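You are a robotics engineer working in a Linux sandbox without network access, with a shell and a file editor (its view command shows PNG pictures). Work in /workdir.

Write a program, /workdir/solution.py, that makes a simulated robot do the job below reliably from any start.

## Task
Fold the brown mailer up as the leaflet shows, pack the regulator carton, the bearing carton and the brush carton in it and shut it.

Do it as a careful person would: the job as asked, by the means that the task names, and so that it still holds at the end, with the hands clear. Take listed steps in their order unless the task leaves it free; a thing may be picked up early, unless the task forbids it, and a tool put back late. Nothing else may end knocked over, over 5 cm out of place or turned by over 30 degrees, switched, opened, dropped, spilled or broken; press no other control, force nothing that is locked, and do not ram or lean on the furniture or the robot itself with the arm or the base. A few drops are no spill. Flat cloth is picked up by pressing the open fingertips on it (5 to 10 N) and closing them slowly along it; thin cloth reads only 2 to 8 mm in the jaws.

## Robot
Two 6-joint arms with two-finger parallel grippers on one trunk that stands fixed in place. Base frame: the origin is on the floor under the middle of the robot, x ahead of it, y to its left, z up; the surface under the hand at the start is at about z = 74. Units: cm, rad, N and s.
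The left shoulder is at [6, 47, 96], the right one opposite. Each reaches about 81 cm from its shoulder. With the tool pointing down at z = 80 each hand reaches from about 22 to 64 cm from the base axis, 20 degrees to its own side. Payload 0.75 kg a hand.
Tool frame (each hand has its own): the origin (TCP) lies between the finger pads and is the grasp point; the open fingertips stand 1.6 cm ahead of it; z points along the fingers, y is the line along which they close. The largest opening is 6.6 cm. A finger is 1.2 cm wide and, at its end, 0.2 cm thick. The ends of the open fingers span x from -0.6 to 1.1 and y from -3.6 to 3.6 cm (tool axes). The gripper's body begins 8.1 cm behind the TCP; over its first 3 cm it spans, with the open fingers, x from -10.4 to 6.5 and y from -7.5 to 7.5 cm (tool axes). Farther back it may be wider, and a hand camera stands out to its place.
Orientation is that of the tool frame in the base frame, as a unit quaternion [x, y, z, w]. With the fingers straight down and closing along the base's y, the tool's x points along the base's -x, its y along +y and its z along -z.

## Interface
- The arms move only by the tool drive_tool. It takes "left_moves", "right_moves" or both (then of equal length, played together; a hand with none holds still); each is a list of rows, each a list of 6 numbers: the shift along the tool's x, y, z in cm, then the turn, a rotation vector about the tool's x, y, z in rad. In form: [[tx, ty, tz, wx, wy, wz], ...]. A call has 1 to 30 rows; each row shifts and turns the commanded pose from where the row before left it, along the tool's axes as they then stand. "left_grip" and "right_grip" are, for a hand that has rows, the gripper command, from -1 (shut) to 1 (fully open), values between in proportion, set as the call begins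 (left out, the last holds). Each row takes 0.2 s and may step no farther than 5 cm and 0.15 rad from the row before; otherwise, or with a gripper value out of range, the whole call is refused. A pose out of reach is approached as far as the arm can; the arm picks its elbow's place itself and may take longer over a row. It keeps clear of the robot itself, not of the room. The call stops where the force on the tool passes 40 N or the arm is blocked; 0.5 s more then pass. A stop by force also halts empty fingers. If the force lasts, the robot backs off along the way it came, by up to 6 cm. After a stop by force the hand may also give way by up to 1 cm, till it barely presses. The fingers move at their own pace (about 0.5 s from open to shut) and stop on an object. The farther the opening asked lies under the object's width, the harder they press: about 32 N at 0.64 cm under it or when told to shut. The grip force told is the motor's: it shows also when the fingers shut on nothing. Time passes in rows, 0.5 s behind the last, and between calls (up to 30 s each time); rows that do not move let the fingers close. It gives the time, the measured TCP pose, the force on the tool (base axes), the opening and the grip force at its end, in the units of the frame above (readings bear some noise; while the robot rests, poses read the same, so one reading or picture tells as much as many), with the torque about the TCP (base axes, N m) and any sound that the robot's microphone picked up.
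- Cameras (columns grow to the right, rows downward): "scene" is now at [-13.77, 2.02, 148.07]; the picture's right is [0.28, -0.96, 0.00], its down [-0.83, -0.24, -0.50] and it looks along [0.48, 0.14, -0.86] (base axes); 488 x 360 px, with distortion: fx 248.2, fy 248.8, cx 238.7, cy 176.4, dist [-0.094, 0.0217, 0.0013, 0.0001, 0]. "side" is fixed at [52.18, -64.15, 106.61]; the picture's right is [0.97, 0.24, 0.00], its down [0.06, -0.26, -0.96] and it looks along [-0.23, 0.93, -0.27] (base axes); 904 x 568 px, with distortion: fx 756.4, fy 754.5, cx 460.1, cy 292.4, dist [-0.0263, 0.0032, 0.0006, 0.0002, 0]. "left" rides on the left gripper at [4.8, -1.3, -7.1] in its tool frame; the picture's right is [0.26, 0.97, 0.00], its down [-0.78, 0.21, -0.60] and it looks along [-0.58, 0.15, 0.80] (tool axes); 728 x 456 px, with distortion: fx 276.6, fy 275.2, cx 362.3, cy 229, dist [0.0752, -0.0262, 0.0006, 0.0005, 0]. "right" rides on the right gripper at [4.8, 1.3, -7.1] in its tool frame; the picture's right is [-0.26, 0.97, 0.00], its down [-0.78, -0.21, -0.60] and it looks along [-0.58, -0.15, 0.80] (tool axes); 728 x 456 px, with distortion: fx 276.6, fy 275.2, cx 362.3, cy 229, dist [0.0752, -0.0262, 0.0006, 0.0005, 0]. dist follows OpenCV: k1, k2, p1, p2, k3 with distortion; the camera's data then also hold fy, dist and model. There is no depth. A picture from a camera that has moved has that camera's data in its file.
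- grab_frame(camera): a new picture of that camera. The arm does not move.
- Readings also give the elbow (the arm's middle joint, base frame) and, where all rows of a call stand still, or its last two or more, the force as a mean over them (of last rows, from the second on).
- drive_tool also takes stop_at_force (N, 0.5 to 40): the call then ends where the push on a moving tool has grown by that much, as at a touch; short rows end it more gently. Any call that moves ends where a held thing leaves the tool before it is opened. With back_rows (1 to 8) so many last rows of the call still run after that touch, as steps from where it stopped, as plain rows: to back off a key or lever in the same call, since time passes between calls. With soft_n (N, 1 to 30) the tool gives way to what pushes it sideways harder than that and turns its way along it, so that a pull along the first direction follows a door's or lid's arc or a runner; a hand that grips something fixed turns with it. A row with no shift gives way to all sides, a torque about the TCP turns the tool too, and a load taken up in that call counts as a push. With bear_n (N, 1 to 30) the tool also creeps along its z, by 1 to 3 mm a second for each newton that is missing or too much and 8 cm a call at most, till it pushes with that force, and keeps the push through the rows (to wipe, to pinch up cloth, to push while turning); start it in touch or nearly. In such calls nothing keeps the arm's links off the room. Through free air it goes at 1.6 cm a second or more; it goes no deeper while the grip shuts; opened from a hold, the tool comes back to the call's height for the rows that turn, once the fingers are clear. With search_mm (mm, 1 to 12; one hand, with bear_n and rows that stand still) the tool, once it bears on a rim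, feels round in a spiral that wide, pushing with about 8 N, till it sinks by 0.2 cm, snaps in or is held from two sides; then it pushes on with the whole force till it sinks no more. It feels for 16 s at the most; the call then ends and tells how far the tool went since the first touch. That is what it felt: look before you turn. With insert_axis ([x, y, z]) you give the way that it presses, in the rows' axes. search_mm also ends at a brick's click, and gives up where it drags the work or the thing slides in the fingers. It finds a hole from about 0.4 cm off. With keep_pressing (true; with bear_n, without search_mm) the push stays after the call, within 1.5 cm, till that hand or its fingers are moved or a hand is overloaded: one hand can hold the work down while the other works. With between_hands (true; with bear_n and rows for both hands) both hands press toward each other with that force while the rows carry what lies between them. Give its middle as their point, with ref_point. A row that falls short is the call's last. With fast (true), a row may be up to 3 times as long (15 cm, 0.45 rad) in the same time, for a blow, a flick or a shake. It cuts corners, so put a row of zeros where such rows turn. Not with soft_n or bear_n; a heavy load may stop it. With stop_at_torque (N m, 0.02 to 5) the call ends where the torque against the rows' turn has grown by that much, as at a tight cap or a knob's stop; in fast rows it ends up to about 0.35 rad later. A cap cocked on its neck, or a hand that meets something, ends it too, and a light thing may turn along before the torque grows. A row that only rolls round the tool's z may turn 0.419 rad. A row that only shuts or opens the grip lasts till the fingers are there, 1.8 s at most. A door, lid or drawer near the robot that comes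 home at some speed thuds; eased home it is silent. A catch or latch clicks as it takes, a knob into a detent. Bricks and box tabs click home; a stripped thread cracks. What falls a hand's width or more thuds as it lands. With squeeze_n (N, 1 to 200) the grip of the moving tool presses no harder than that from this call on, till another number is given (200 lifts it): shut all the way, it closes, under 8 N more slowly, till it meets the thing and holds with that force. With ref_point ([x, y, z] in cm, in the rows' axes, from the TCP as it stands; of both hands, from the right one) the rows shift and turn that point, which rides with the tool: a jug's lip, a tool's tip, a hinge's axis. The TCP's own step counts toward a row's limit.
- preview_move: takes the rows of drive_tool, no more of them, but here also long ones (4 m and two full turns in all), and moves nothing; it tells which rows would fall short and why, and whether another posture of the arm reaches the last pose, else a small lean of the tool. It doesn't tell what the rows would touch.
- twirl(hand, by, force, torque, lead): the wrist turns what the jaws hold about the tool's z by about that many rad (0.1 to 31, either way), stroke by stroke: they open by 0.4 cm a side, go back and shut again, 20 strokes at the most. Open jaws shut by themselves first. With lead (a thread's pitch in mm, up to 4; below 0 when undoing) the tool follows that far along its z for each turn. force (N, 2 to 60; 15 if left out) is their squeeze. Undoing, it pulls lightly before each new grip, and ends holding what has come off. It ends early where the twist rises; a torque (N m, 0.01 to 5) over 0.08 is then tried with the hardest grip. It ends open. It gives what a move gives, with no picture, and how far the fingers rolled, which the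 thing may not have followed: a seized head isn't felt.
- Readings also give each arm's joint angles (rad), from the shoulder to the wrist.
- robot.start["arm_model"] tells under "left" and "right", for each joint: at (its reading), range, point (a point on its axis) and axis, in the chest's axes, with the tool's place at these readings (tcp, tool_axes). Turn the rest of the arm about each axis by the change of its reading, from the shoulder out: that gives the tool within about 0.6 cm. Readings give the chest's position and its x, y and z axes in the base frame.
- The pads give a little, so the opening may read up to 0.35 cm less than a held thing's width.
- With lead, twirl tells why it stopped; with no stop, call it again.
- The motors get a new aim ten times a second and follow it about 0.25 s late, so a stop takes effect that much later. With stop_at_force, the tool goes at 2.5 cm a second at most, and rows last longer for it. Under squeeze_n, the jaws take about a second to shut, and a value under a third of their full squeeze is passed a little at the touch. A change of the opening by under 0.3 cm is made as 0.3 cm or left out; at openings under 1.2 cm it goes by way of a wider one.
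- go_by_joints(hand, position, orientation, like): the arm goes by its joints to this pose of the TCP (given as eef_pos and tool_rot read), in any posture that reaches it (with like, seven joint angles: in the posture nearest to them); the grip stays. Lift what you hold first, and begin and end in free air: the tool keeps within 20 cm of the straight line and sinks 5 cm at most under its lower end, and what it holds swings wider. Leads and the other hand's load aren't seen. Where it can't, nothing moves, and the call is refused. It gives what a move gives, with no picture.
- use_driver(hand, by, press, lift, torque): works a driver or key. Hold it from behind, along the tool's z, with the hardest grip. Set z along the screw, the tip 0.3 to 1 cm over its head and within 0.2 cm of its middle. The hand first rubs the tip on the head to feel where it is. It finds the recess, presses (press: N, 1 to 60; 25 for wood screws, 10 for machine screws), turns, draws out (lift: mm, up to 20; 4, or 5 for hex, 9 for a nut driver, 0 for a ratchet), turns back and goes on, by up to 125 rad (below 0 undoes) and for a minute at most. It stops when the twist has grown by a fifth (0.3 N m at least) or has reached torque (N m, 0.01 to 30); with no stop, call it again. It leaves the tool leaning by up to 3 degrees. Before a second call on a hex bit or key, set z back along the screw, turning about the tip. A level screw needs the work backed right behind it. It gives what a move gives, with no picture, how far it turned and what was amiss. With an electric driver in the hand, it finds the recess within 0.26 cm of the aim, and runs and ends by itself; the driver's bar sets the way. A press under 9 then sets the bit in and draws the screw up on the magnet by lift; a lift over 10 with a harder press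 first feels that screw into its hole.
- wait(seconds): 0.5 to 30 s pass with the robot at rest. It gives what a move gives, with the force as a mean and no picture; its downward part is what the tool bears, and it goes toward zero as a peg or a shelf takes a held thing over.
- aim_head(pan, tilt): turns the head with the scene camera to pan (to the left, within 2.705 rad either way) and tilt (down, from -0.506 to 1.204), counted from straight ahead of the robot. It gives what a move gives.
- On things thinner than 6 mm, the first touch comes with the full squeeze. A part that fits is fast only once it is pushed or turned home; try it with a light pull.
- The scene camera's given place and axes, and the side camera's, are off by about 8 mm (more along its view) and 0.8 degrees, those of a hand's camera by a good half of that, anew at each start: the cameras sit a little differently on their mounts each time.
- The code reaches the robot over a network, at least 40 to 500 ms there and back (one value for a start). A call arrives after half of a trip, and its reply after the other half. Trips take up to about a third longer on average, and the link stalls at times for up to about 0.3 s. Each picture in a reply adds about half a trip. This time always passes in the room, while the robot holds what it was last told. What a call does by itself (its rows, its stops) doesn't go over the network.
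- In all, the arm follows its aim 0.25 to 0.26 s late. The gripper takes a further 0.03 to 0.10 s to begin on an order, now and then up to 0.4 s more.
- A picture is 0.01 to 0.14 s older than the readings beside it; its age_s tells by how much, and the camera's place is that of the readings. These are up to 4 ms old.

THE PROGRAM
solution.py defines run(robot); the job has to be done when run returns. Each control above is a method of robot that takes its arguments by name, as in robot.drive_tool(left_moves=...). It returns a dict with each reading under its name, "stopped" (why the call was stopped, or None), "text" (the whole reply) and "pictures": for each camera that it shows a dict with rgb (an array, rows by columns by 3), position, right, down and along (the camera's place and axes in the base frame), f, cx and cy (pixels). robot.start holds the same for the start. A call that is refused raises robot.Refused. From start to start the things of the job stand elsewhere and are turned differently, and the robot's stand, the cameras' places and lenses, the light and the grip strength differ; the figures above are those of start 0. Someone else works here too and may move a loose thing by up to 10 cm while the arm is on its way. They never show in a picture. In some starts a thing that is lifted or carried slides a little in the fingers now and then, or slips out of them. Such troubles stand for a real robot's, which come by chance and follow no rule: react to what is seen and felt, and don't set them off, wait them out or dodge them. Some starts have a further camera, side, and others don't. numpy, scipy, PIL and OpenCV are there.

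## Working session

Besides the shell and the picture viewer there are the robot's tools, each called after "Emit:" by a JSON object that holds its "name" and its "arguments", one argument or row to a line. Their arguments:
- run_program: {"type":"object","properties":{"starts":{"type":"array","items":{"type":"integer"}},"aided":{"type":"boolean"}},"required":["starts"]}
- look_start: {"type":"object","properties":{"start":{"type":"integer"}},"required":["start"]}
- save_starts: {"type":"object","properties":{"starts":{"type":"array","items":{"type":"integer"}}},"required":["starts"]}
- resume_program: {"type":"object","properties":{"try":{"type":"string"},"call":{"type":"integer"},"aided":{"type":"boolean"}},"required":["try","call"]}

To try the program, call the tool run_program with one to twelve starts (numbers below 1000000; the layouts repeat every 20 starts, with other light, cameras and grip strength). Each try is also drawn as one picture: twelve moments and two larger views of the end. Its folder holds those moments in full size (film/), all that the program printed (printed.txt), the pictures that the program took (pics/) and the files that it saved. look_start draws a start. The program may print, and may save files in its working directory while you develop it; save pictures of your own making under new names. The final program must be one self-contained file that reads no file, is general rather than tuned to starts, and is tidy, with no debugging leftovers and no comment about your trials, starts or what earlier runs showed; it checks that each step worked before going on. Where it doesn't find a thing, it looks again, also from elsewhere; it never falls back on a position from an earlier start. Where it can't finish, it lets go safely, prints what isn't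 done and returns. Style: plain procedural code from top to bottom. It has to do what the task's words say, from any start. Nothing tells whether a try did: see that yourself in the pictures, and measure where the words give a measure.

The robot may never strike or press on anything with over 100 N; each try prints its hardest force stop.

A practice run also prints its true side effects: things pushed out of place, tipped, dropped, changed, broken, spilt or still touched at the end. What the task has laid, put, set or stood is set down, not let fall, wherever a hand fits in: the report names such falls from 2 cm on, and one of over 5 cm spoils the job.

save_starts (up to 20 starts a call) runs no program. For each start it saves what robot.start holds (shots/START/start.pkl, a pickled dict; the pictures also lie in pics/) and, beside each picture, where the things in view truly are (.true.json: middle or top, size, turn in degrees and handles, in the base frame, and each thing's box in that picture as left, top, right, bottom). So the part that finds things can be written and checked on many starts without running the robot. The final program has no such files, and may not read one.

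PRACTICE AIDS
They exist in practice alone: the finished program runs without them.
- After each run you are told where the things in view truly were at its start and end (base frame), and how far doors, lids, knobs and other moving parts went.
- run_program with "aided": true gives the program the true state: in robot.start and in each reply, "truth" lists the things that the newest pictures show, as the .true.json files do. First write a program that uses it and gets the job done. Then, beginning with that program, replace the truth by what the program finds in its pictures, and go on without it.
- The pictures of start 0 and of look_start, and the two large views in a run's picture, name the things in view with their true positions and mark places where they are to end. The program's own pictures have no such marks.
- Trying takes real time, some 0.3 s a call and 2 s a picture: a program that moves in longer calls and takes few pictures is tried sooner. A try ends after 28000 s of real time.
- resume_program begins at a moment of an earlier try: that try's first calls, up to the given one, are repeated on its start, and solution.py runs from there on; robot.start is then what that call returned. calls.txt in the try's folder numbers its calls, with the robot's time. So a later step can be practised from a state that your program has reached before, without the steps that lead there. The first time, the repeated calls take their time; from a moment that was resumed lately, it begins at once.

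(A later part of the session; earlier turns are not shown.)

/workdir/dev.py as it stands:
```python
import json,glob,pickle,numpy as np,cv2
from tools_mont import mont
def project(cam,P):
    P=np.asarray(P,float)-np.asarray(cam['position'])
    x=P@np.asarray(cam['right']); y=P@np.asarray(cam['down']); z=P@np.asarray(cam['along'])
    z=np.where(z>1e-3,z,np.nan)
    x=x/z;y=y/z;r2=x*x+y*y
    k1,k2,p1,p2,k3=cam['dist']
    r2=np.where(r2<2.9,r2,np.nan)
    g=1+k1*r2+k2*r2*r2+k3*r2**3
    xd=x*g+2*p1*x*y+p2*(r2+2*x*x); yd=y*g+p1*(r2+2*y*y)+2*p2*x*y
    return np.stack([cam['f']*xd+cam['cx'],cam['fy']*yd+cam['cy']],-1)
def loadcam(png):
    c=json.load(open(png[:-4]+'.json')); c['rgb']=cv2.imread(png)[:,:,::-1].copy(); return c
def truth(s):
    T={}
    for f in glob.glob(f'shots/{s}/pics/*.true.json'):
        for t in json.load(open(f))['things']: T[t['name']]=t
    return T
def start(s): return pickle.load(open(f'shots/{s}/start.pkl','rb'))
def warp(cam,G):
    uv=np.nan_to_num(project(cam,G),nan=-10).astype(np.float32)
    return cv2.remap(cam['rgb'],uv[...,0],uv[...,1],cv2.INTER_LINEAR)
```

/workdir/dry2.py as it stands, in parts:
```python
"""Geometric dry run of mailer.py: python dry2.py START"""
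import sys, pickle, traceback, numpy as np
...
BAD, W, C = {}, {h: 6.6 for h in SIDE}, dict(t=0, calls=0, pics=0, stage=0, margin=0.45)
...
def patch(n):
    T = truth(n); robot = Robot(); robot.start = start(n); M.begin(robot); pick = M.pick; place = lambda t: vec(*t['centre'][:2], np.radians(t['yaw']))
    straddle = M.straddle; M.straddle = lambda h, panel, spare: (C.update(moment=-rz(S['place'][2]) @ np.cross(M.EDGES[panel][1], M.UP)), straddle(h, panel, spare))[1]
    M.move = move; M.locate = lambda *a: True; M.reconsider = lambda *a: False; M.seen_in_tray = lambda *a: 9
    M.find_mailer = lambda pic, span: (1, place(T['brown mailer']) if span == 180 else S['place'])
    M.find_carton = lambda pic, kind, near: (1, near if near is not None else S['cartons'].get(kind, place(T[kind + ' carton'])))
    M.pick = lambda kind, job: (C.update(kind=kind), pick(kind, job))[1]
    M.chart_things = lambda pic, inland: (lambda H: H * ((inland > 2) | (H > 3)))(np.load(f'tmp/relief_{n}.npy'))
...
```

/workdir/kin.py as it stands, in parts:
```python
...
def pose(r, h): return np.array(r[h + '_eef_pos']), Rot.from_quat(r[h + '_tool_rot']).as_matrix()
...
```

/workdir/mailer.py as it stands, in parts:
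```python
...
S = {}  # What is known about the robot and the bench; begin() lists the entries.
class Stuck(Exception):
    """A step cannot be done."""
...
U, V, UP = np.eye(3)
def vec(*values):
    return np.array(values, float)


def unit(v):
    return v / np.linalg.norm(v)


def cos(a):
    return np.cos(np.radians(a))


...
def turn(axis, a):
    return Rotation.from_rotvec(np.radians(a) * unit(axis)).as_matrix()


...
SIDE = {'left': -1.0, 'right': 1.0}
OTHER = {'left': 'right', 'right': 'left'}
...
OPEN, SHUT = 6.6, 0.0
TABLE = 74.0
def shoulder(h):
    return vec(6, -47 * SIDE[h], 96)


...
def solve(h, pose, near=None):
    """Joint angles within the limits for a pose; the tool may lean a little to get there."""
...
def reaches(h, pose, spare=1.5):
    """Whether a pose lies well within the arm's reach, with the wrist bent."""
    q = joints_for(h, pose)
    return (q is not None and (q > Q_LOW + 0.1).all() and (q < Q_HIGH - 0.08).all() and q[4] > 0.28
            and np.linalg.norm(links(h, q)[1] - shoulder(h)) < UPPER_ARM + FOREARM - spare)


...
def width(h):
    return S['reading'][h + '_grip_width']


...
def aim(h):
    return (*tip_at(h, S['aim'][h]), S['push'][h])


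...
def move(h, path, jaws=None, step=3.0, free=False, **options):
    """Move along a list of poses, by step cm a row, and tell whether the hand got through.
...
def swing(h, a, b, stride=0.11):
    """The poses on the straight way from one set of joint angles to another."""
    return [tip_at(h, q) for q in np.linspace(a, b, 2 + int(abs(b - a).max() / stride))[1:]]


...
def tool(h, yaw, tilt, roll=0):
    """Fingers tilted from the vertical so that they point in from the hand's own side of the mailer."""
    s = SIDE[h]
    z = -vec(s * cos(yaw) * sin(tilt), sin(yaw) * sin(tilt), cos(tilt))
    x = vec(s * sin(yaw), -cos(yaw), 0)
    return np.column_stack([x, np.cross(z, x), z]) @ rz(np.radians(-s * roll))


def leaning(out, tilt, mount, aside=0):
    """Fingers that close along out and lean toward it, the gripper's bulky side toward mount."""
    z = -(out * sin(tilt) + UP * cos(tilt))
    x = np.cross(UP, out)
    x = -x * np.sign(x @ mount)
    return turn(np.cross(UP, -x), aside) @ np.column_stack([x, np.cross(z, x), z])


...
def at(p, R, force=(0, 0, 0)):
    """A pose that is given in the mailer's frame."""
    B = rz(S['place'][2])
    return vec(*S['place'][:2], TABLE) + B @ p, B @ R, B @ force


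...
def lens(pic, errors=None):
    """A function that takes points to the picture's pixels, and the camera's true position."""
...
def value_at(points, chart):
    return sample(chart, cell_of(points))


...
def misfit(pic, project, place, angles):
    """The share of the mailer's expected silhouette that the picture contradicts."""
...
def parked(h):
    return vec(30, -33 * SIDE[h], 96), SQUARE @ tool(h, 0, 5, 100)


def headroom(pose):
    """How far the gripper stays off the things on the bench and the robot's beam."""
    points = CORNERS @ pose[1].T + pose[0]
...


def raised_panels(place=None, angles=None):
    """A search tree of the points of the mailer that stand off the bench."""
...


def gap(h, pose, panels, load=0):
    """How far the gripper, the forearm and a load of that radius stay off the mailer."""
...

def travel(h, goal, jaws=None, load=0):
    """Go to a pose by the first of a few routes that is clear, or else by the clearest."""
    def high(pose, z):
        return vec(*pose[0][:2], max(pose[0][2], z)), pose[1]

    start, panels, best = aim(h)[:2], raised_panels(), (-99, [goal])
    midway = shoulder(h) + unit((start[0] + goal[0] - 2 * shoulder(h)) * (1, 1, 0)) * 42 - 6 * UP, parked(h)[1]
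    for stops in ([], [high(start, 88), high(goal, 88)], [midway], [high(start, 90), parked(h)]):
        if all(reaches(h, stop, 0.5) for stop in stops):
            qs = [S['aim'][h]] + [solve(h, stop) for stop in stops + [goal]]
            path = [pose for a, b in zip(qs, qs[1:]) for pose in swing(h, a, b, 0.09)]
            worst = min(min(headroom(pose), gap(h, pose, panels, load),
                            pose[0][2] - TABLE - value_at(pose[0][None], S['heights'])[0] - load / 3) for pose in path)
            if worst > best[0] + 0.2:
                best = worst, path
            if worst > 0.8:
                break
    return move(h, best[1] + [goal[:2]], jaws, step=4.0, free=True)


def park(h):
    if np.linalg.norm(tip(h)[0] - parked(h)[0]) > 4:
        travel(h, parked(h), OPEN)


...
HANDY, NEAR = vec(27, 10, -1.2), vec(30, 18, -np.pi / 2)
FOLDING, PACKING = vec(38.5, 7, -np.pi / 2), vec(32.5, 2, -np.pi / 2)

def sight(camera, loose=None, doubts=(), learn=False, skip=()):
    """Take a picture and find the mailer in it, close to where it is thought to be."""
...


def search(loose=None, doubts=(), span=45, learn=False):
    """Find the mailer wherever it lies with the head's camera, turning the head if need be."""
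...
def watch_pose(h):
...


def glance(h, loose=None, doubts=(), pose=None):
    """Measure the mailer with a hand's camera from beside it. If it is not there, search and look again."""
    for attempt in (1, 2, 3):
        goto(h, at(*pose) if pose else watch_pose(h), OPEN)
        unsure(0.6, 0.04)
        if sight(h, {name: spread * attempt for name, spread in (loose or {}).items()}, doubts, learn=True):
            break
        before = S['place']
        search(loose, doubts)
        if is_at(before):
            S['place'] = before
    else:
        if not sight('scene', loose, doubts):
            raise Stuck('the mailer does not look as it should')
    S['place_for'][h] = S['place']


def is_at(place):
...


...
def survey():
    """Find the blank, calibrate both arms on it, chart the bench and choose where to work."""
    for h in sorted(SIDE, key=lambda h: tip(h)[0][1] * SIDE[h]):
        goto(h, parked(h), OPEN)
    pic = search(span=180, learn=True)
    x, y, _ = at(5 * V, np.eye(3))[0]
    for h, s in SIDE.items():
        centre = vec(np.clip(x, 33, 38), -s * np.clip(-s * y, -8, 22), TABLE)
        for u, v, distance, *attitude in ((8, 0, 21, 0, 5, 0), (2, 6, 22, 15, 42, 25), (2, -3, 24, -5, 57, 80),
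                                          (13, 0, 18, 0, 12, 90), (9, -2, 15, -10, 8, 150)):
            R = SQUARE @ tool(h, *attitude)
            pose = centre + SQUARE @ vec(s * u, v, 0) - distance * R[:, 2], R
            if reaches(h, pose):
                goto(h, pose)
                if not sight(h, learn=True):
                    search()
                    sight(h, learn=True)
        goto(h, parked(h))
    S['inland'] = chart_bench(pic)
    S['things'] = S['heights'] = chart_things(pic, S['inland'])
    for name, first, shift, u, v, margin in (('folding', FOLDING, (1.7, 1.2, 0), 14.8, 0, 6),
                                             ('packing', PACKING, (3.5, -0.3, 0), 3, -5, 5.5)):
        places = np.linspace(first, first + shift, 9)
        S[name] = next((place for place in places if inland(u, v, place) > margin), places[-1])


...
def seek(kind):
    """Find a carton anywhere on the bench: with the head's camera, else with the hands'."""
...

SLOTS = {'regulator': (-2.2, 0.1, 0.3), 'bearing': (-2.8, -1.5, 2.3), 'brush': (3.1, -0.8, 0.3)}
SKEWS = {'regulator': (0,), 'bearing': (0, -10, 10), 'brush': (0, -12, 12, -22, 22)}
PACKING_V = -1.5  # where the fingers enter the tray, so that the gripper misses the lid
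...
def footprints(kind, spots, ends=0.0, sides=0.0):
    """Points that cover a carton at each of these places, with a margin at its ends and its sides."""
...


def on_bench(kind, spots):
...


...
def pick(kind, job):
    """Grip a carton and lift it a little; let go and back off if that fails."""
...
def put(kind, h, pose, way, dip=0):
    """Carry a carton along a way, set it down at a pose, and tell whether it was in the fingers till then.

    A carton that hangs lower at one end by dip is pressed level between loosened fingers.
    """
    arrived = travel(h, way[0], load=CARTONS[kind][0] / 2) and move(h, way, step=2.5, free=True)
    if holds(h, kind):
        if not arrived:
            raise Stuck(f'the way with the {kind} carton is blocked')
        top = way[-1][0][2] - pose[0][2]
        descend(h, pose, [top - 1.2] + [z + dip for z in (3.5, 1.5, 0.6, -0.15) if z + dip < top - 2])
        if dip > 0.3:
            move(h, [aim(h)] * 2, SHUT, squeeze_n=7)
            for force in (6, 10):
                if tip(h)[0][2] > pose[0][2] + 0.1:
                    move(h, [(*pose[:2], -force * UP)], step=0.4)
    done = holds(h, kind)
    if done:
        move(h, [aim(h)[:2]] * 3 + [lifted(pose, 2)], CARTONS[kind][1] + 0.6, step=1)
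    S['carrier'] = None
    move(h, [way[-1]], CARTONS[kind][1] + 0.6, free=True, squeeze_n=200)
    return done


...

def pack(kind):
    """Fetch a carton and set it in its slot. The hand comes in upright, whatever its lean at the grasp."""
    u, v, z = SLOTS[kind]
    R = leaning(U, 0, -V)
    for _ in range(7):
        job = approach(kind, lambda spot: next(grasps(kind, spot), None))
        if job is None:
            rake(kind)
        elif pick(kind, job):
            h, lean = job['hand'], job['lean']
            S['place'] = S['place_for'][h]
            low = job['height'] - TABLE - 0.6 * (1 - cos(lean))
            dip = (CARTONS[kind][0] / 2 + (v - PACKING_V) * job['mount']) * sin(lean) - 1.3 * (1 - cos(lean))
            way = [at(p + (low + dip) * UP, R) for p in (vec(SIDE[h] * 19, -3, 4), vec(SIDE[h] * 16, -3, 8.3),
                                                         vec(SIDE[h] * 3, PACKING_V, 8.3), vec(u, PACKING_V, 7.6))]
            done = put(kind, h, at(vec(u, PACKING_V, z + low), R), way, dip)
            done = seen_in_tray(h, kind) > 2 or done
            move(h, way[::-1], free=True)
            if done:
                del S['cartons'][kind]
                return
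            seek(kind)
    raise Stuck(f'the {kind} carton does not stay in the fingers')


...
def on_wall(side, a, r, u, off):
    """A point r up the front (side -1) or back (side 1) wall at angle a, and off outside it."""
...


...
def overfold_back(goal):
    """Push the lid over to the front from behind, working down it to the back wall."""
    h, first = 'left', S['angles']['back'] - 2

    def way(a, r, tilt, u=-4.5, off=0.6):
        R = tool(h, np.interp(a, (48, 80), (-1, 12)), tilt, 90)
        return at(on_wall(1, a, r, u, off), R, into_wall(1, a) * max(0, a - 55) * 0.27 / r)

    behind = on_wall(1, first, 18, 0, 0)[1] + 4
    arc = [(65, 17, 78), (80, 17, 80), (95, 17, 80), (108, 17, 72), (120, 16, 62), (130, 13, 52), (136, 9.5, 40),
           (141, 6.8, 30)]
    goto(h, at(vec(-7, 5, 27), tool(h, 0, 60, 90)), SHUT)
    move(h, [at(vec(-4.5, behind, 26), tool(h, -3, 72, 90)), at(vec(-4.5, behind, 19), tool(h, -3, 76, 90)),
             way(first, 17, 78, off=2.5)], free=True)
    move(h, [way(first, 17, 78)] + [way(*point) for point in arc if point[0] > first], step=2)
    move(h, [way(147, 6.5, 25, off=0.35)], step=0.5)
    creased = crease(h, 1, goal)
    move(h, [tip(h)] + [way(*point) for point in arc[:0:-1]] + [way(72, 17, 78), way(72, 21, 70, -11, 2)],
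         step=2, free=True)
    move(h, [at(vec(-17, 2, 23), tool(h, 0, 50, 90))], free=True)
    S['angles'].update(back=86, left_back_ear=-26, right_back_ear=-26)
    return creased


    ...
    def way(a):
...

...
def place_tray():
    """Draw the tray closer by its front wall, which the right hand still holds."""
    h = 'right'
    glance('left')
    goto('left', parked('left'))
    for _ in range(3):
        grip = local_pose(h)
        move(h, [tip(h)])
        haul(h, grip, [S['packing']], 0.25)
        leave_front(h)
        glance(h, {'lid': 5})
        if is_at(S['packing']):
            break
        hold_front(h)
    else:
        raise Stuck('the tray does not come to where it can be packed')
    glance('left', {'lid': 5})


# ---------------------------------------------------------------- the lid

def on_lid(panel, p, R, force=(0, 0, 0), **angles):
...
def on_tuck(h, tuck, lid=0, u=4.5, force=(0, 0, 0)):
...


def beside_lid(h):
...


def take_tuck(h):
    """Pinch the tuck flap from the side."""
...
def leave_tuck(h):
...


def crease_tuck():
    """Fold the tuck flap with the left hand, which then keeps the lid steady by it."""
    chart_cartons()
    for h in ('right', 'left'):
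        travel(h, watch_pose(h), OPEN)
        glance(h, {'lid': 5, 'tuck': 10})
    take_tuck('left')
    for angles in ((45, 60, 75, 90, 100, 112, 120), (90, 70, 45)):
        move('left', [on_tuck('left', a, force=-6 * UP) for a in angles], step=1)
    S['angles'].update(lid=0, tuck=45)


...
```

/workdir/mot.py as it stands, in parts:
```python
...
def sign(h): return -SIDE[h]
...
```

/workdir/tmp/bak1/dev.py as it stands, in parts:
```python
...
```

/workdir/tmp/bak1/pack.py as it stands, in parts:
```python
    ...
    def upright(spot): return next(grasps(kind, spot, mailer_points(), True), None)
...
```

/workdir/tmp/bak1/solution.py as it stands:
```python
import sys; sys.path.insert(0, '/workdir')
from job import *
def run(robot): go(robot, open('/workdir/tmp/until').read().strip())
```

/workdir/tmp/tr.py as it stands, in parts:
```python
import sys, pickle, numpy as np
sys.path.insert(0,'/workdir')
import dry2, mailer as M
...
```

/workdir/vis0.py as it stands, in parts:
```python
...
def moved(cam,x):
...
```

```bash
cd /workdir; python - <<'E'
s=open('mailer.py').read()
def rep(a,b,n=1):
    global s
    assert s.count(a)==n,(a,s.count(a)); s=s.replace(a,b)
a=s.index('def travel(h'); b=s.index('def park(h)')
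s=s[:a]+'''def routes(h, goal):
    """Lists of joint angles that lead to a pose: straight, over the top, and by ever wider detours."""
    def high(pose, z):
        return vec(*pose[0][:2], max(pose[0][2], z)), pose[1]

    start, first, last = aim(h)[:2], S['aim'][h], solve(h, goal)
    midway = shoulder(h) + unit((start[0] + goal[0] - 2 * shoulder(h)) * (1, 1, 0)) * 42 - 6 * UP, parked(h)[1]
    for stops in ([], [high(start, 88), high(goal, 88)], [midway], [high(start, 90), parked(h)]):
        if all(reaches(h, stop, 0.5) for stop in stops):
            yield [first, *[solve(h, stop) for stop in stops], last]
    for rise, aside, share, roll in product((0.05, 0.2, 0.35), (0.12, 0.25, 0.4), (0.2, 0.55), (0, 0.5, 1)):
        q = first + (last - first) * vec(*[share] * 5, roll) - (aside, rise, 0, 0, 0, 0)
        yield [first, q, last]


def travel(h, goal, jaws=None, load=0):
    """Go to a pose by the first route that is clear, or else by the clearest."""
    def clearance(pose):
        return min(headroom(pose), gap(h, pose, panels, load),
                   pose[0][2] - TABLE - value_at(pose[0][None], S['heights'])[0] - load / 3)

    panels, best = raised_panels(), (np.inf, [])
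    for route in routes(h, goal):
        path = [pose for a, b in zip(route, route[1:]) for pose in swing(h, a, b, 0.09)]
        risk = sum(max(0, 0.8 - clearance(pose)) ** 2 for pose in path)
        if risk < 0.8 * best[0]:
            best = risk, path
        if risk < 0.1:
            break
    return move(h, best[1] + [goal[:2]], jaws, step=4.0, free=True)


'''+s[b:]
rep("""        search(loose, doubts)
        if is_at(before):
            S['place'] = before
    else:
        if not sight('scene', loose, doubts):
            raise Stuck('the mailer does not look as it should')
""","""        pic = search(loose, doubts)
        if attempt == 1 and is_at(before):
            S['place'] = before
    else:
        if misfit(pic, lens(pic)[0], S['place'], S['angles']) > 0.15:
            raise Stuck('the mailer does not look as it should')
""")
rep("vec(32.5, 2, -np.pi / 2)","vec(33.2, 1.8, -np.pi / 2)")
rep("(3.5, -0.3, 0)","(2.8, -0.2, 0)")
rep("SLOTS = {'regulator': (-2.2, 0.1, 0.3), 'bearing': (-2.8, -1.5, 2.3), 'brush': (3.1, -0.8, 0.3)}",
    "SLOTS = {'regulator': (-3.0, 0.5, 0.3), 'bearing': (-3.2, -1.1, 2.3), 'brush': (3.8, -0.7, 0.3)}")
rep("""    \"\"\"Fetch a carton and set it in its slot. The hand comes in upright, whatever its lean at the grasp.\"\"\"
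    u, v, z = SLOTS[kind]
    R = leaning(U, 0, -V)
    for _ in range(7):
""","""    \"\"\"Fetch a carton and set it in its slot. Whatever its lean at the grasp, the hand comes in nearly upright.\"\"\"
    u, v, z = SLOTS[kind]
    R = turn(V, -7 * np.sign(u)) @ leaning(U, 0, -V)
    for _ in range(7):
""")
rep("""            low = job['height'] - TABLE - 0.6 * (1 - cos(lean))
""","""            low = job['height'] - TABLE - 0.6 * (1 - cos(lean)) + 0.15
""")
rep("""            way = [at(p + (low + dip) * UP, R) for p in (vec(SIDE[h] * 19, -3, 4), vec(SIDE[h] * 16, -3, 8.3),
                                                         vec(SIDE[h] * 3, PACKING_V, 8.3), vec(u, PACKING_V, 7.6))]
""","""            way = [at(p + (low + dip) * UP, R) for p in (vec(SIDE[h] * 19, -3, 4), vec(SIDE[h] * 16, -3, 8.3),
                                                         vec(SIDE[h] * 3, PACKING_V, 8.3), vec(u, PACKING_V, 7.6))]
""")
rep("""            if done:
                del S['cartons'][kind]
                return
            seek(kind)
""","""            check_tray(h)
            if done:
                del S['cartons'][kind]
                return
            seek(kind)
""")
rep("""def pack(kind):
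""","""def check_tray(h):
    \"\"\"Measure the tray with a hand, and with the other one as well if it has moved.\"\"\"
    before = S['place_for'][h]
    glance(h, {'lid': 5})
    if np.linalg.norm((S['place'] - before) * (1, 1, 10)) > 0.6:
        park(h)
        travel(OTHER[h], watch_pose(OTHER[h]), OPEN)
        glance(OTHER[h], {'lid': 5})


def pack(kind):
""")
rep("""    behind = on_wall(1, first, 18, 0, 0)[1] + 4
""","""    _, behind, top = on_wall(1, first, 24, 0, 0) + (0, 0.9, 0.6)
""")
rep("""    move(h, [at(vec(-4.5, behind, 26), tool(h, -3, 72, 90)), at(vec(-4.5, behind, 19), tool(h, -3, 76, 90)),
             way(first, 17, 78, off=2.5)], free=True)
""","""    move(h, [at(vec(-5.5, behind, top + 4), tool(h, -5, 74, 90))], free=True)
    move(h, [at(vec(-5.5, behind, top - 1.5), tool(h, -4, 76, 90)), way(first, 17, 78, off=2.5)], step=2, free=True)
""")
rep("""    glance('left', {'lid': 5})


# ---------------------------------------------------------------- the lid
""","""    glance('left', {'lid': 5}, [{'tuck': 55}])
    if S['angles']['tuck'] > 35:
        straighten_tuck()


# ---------------------------------------------------------------- the lid
""")
rep("""def crease_tuck():
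""","""def straighten_tuck():
    \"\"\"Bend back a tuck flap that hangs over the tray.\"\"\"
    take_tuck('left')
    move('left', [on_tuck('left', a, force=-6 * UP) for a in (30, 15, 0, -12, -24, -10, 10)], step=1)
    S['angles'].update(lid=0, tuck=10)
    leave_tuck('left')
    beside_lid('left')
    check_tray('left')


def crease_tuck():
""")
open('mailer.py','w').write(s)
E
awk 'length>120' mailer.py
cat > tmp/mc.py <<'E'
"""Monte Carlo of carton places for pack(): worst clearances of the travels."""
import sys, pickle, numpy as np, copy, time
sys.path.insert(0,'/workdir')
import dry2, mailer as M
from dry2 import *
f=sys.argv[1]; rng=np.random.default_rng(int(sys.argv[2])); patch(0); s,_=pickle.load(open(f,'rb'))
for it in range(int(sys.argv[3])):
    S.update(copy.deepcopy(s)); W.update({h: M.width(h) for h in SIDE}); C['margin']=0.3; BAD.clear()
    kind=rng.choice(list(M.CARTONS)); S['cartons']={}
    while True:
        spot=vec(rng.uniform(40,66),rng.uniform(-22,26),rng.uniform(-3.14,3.14))
        if M.on_bench(kind,spot[None])[0] and M.value_at(M.footprints(kind,spot[None],1,1),S['things']).max()<0.5 and (spot[0]>S['place'][0]+13 or abs(spot[1]-S['place'][1])>16): break
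    S['cartons'][kind]=spot; t=time.time(); msg=''; jobs=[]; pick=M.pick
    M.pick=lambda k,j:(jobs.append((j['hand'][0],j['lean'],j['mount'])),pick(k,j))[1]
    try: M.pack(kind)
    except Exception as e: msg='FAILED '+repr(e)
    M.pick=pick
    bad=[f"{k[1]} "+' '.join(f'{a}={b}' for a,b in v.items()) for k,v in BAD.items() for v in [{a:b for a,b in v.items() if not (k[1][:3] in('put','pac') and a[1:] in('b:tuck','b:lid') and b>-0.16)}] if v]
    if bad or msg: print(kind[:3],(spot*(1,1,57.3)).round(),jobs,f'{time.time()-t:.0f}s',msg,' | '.join(bad))
E
python tmp/tr.py 2>&1 | tail -5; (timeout 500 python tmp/mc.py runs/070_start0/mk_12.pkl 1 40 > tmp/m1.txt 2>&1 & timeout 500 python tmp/mc.py runs/069_start4/mk_12.pkl 2 40 > tmp/m2.txt 2>&1; wait); cat tmp/m1.txt; echo; cat tmp/m2.txt
```

```text
   0 pick<pack lb:lid=0.4 lb:tuck=0.5
   0 put<pack lb:lid=0.5 lb:tuck=-0.1
   0 pack lb:lid=0.5 lb:tuck=-0.1
bea [  51.    4. -170.] [('l', 12, -1)] 2s  travel<put lf:left_wing=-0.1
bru [  48.   -0. -132.] [('r', 12, -1)] 2s  travel<put rf:right_wing=-0.1
bea [ 47.   1. 173.] [('l', 12, 1)] 3s  travel<put lf:left_wing=-0.1
bea [  52.   -9. -177.] [('r', 12, -1)] 2s  travel<approach rf:right_wing=0.2
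bru [63. -2. 32.] [] 0s FAILED Stuck('the brush carton is out of reach') 
bru [  47.   -2. -142.] [('r', 12, -1)] 2s  travel<approach rb:lid=0.1 rb:tuck=-0.0 | pick<pack rb:lid=0.0
reg [  49.    4. -109.] [('l', 12, 1)] 3s  travel<put lf:left_wing=-0.1
bru [ 55.  -3. 105.] [('l', 38, 1)] 3s  descend<lower_onto l:table=0.2 | pick<pack l:table=0.2
bea [62. 13. 37.] [('l', 22, 1)] 2s  descend<lower_onto l:stand=-0.5 | pick<pack l:stand=-0.5
bea [ 47.  16. -90.] [('l', 0, 1)] 2s  travel<approach lf:left_wing=0.3
bea [65.  4. 99.] [] 0s FAILED Stuck('the bearing carton is out of reach') 
reg [  54.    7. -168.] [('l', 12, -1)] 3s  travel<put lf:left_wing=-0.1
reg [  43.  -20. -117.] [('r', 0, -1)] 1s  pick<pack rb:right_wing=-0.1
bea [ 51.   0. 138.] [('r', 22, -1)] 2s  travel<approach rb:lid=0.2 rb:tuck=0.1

reg [57. -2. 48.] [('r', 30, 1)] 2s  travel<approach rb:right_wing=0.3
bru [ 60.  -7. 153.] [('r', 38, -1)] 2s  travel<approach rf:right_wing=0.2
bea [ 63.   7. 119.] [('l', 38, 1)] 2s  descend<lower_onto l:table=0.2 | pick<pack l:table=0.2
bea [ 58.  -0. 143.] [('r', 38, 1)] 3s  descend<lower_onto r:table=0.2 | pick<pack r:table=0.2
bru [  60.   -2. -109.] [('r', 38, 1)] 2s  descend<lower_onto r:table=0.2 | pick<pack r:table=0.2
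bea [ 56.  -8. 147.] [('r', 12, 1)] 2s  travel<approach rf:right_wing=-0.1
bru [ 56.  -3. -19.] [('r', 30, -1)] 2s  travel<approach rb:right_wing=0.2
bea [ 61.   4. 105.] [('l', 38, 1)] 2s  descend<lower_onto l:table=-0.2 | pick<pack l:table=-0.2
bea [52.  6. 46.] [('l', 12, -1)] 2s  travel<approach lb:tuck=-0.1
bea [ 50.   5. 166.] [('l', 12, 1)] 3s  travel<put lf:left_wing=0.2
bru [  52.   -5. -111.] [('r', 12, 1)] 2s  pick<pack rb:right_wing=0.1
```

```bash
cd /workdir && ls && wc -l mailer.py && cat solution.py && awk 'length>120' mailer.py | head && cat sm.sh
```

```text
__pycache__
dev.py
devrun.py
dry.py
dry2.py
first.py
geo.py
job.py
kin.py
lg.py
mailer.py
matplotlib_free.py
mot.py
mot0.py
old
pack.py
pics
plan.py
redry.py
runs
shots
show.py
sm.sh
solution.py
start0
steps.py
tmp
tools_mont.py
trial.py
views.py
vis.py
vis0.py
2076 mailer.py
import sys
sys.path.insert(0, '/workdir')
import devrun
def run(robot):
    devrun.run(robot)
#!/bin/bash
for d in runs/$1*; do echo "== $d"; grep -nE 'MARK|FAILED|REJECTED|CHANGED|LOST|STOP|REFUSED|in tray' $d/log.txt | sed -E 's/(MARK [0-9]+) [^|]*\|/\1/' | awk '/MARK/{n=$2; if (n<18) {m=m" "n":"$4; next}} {print substr($0,1,230)} END{print "marks" m}'; done; date
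```

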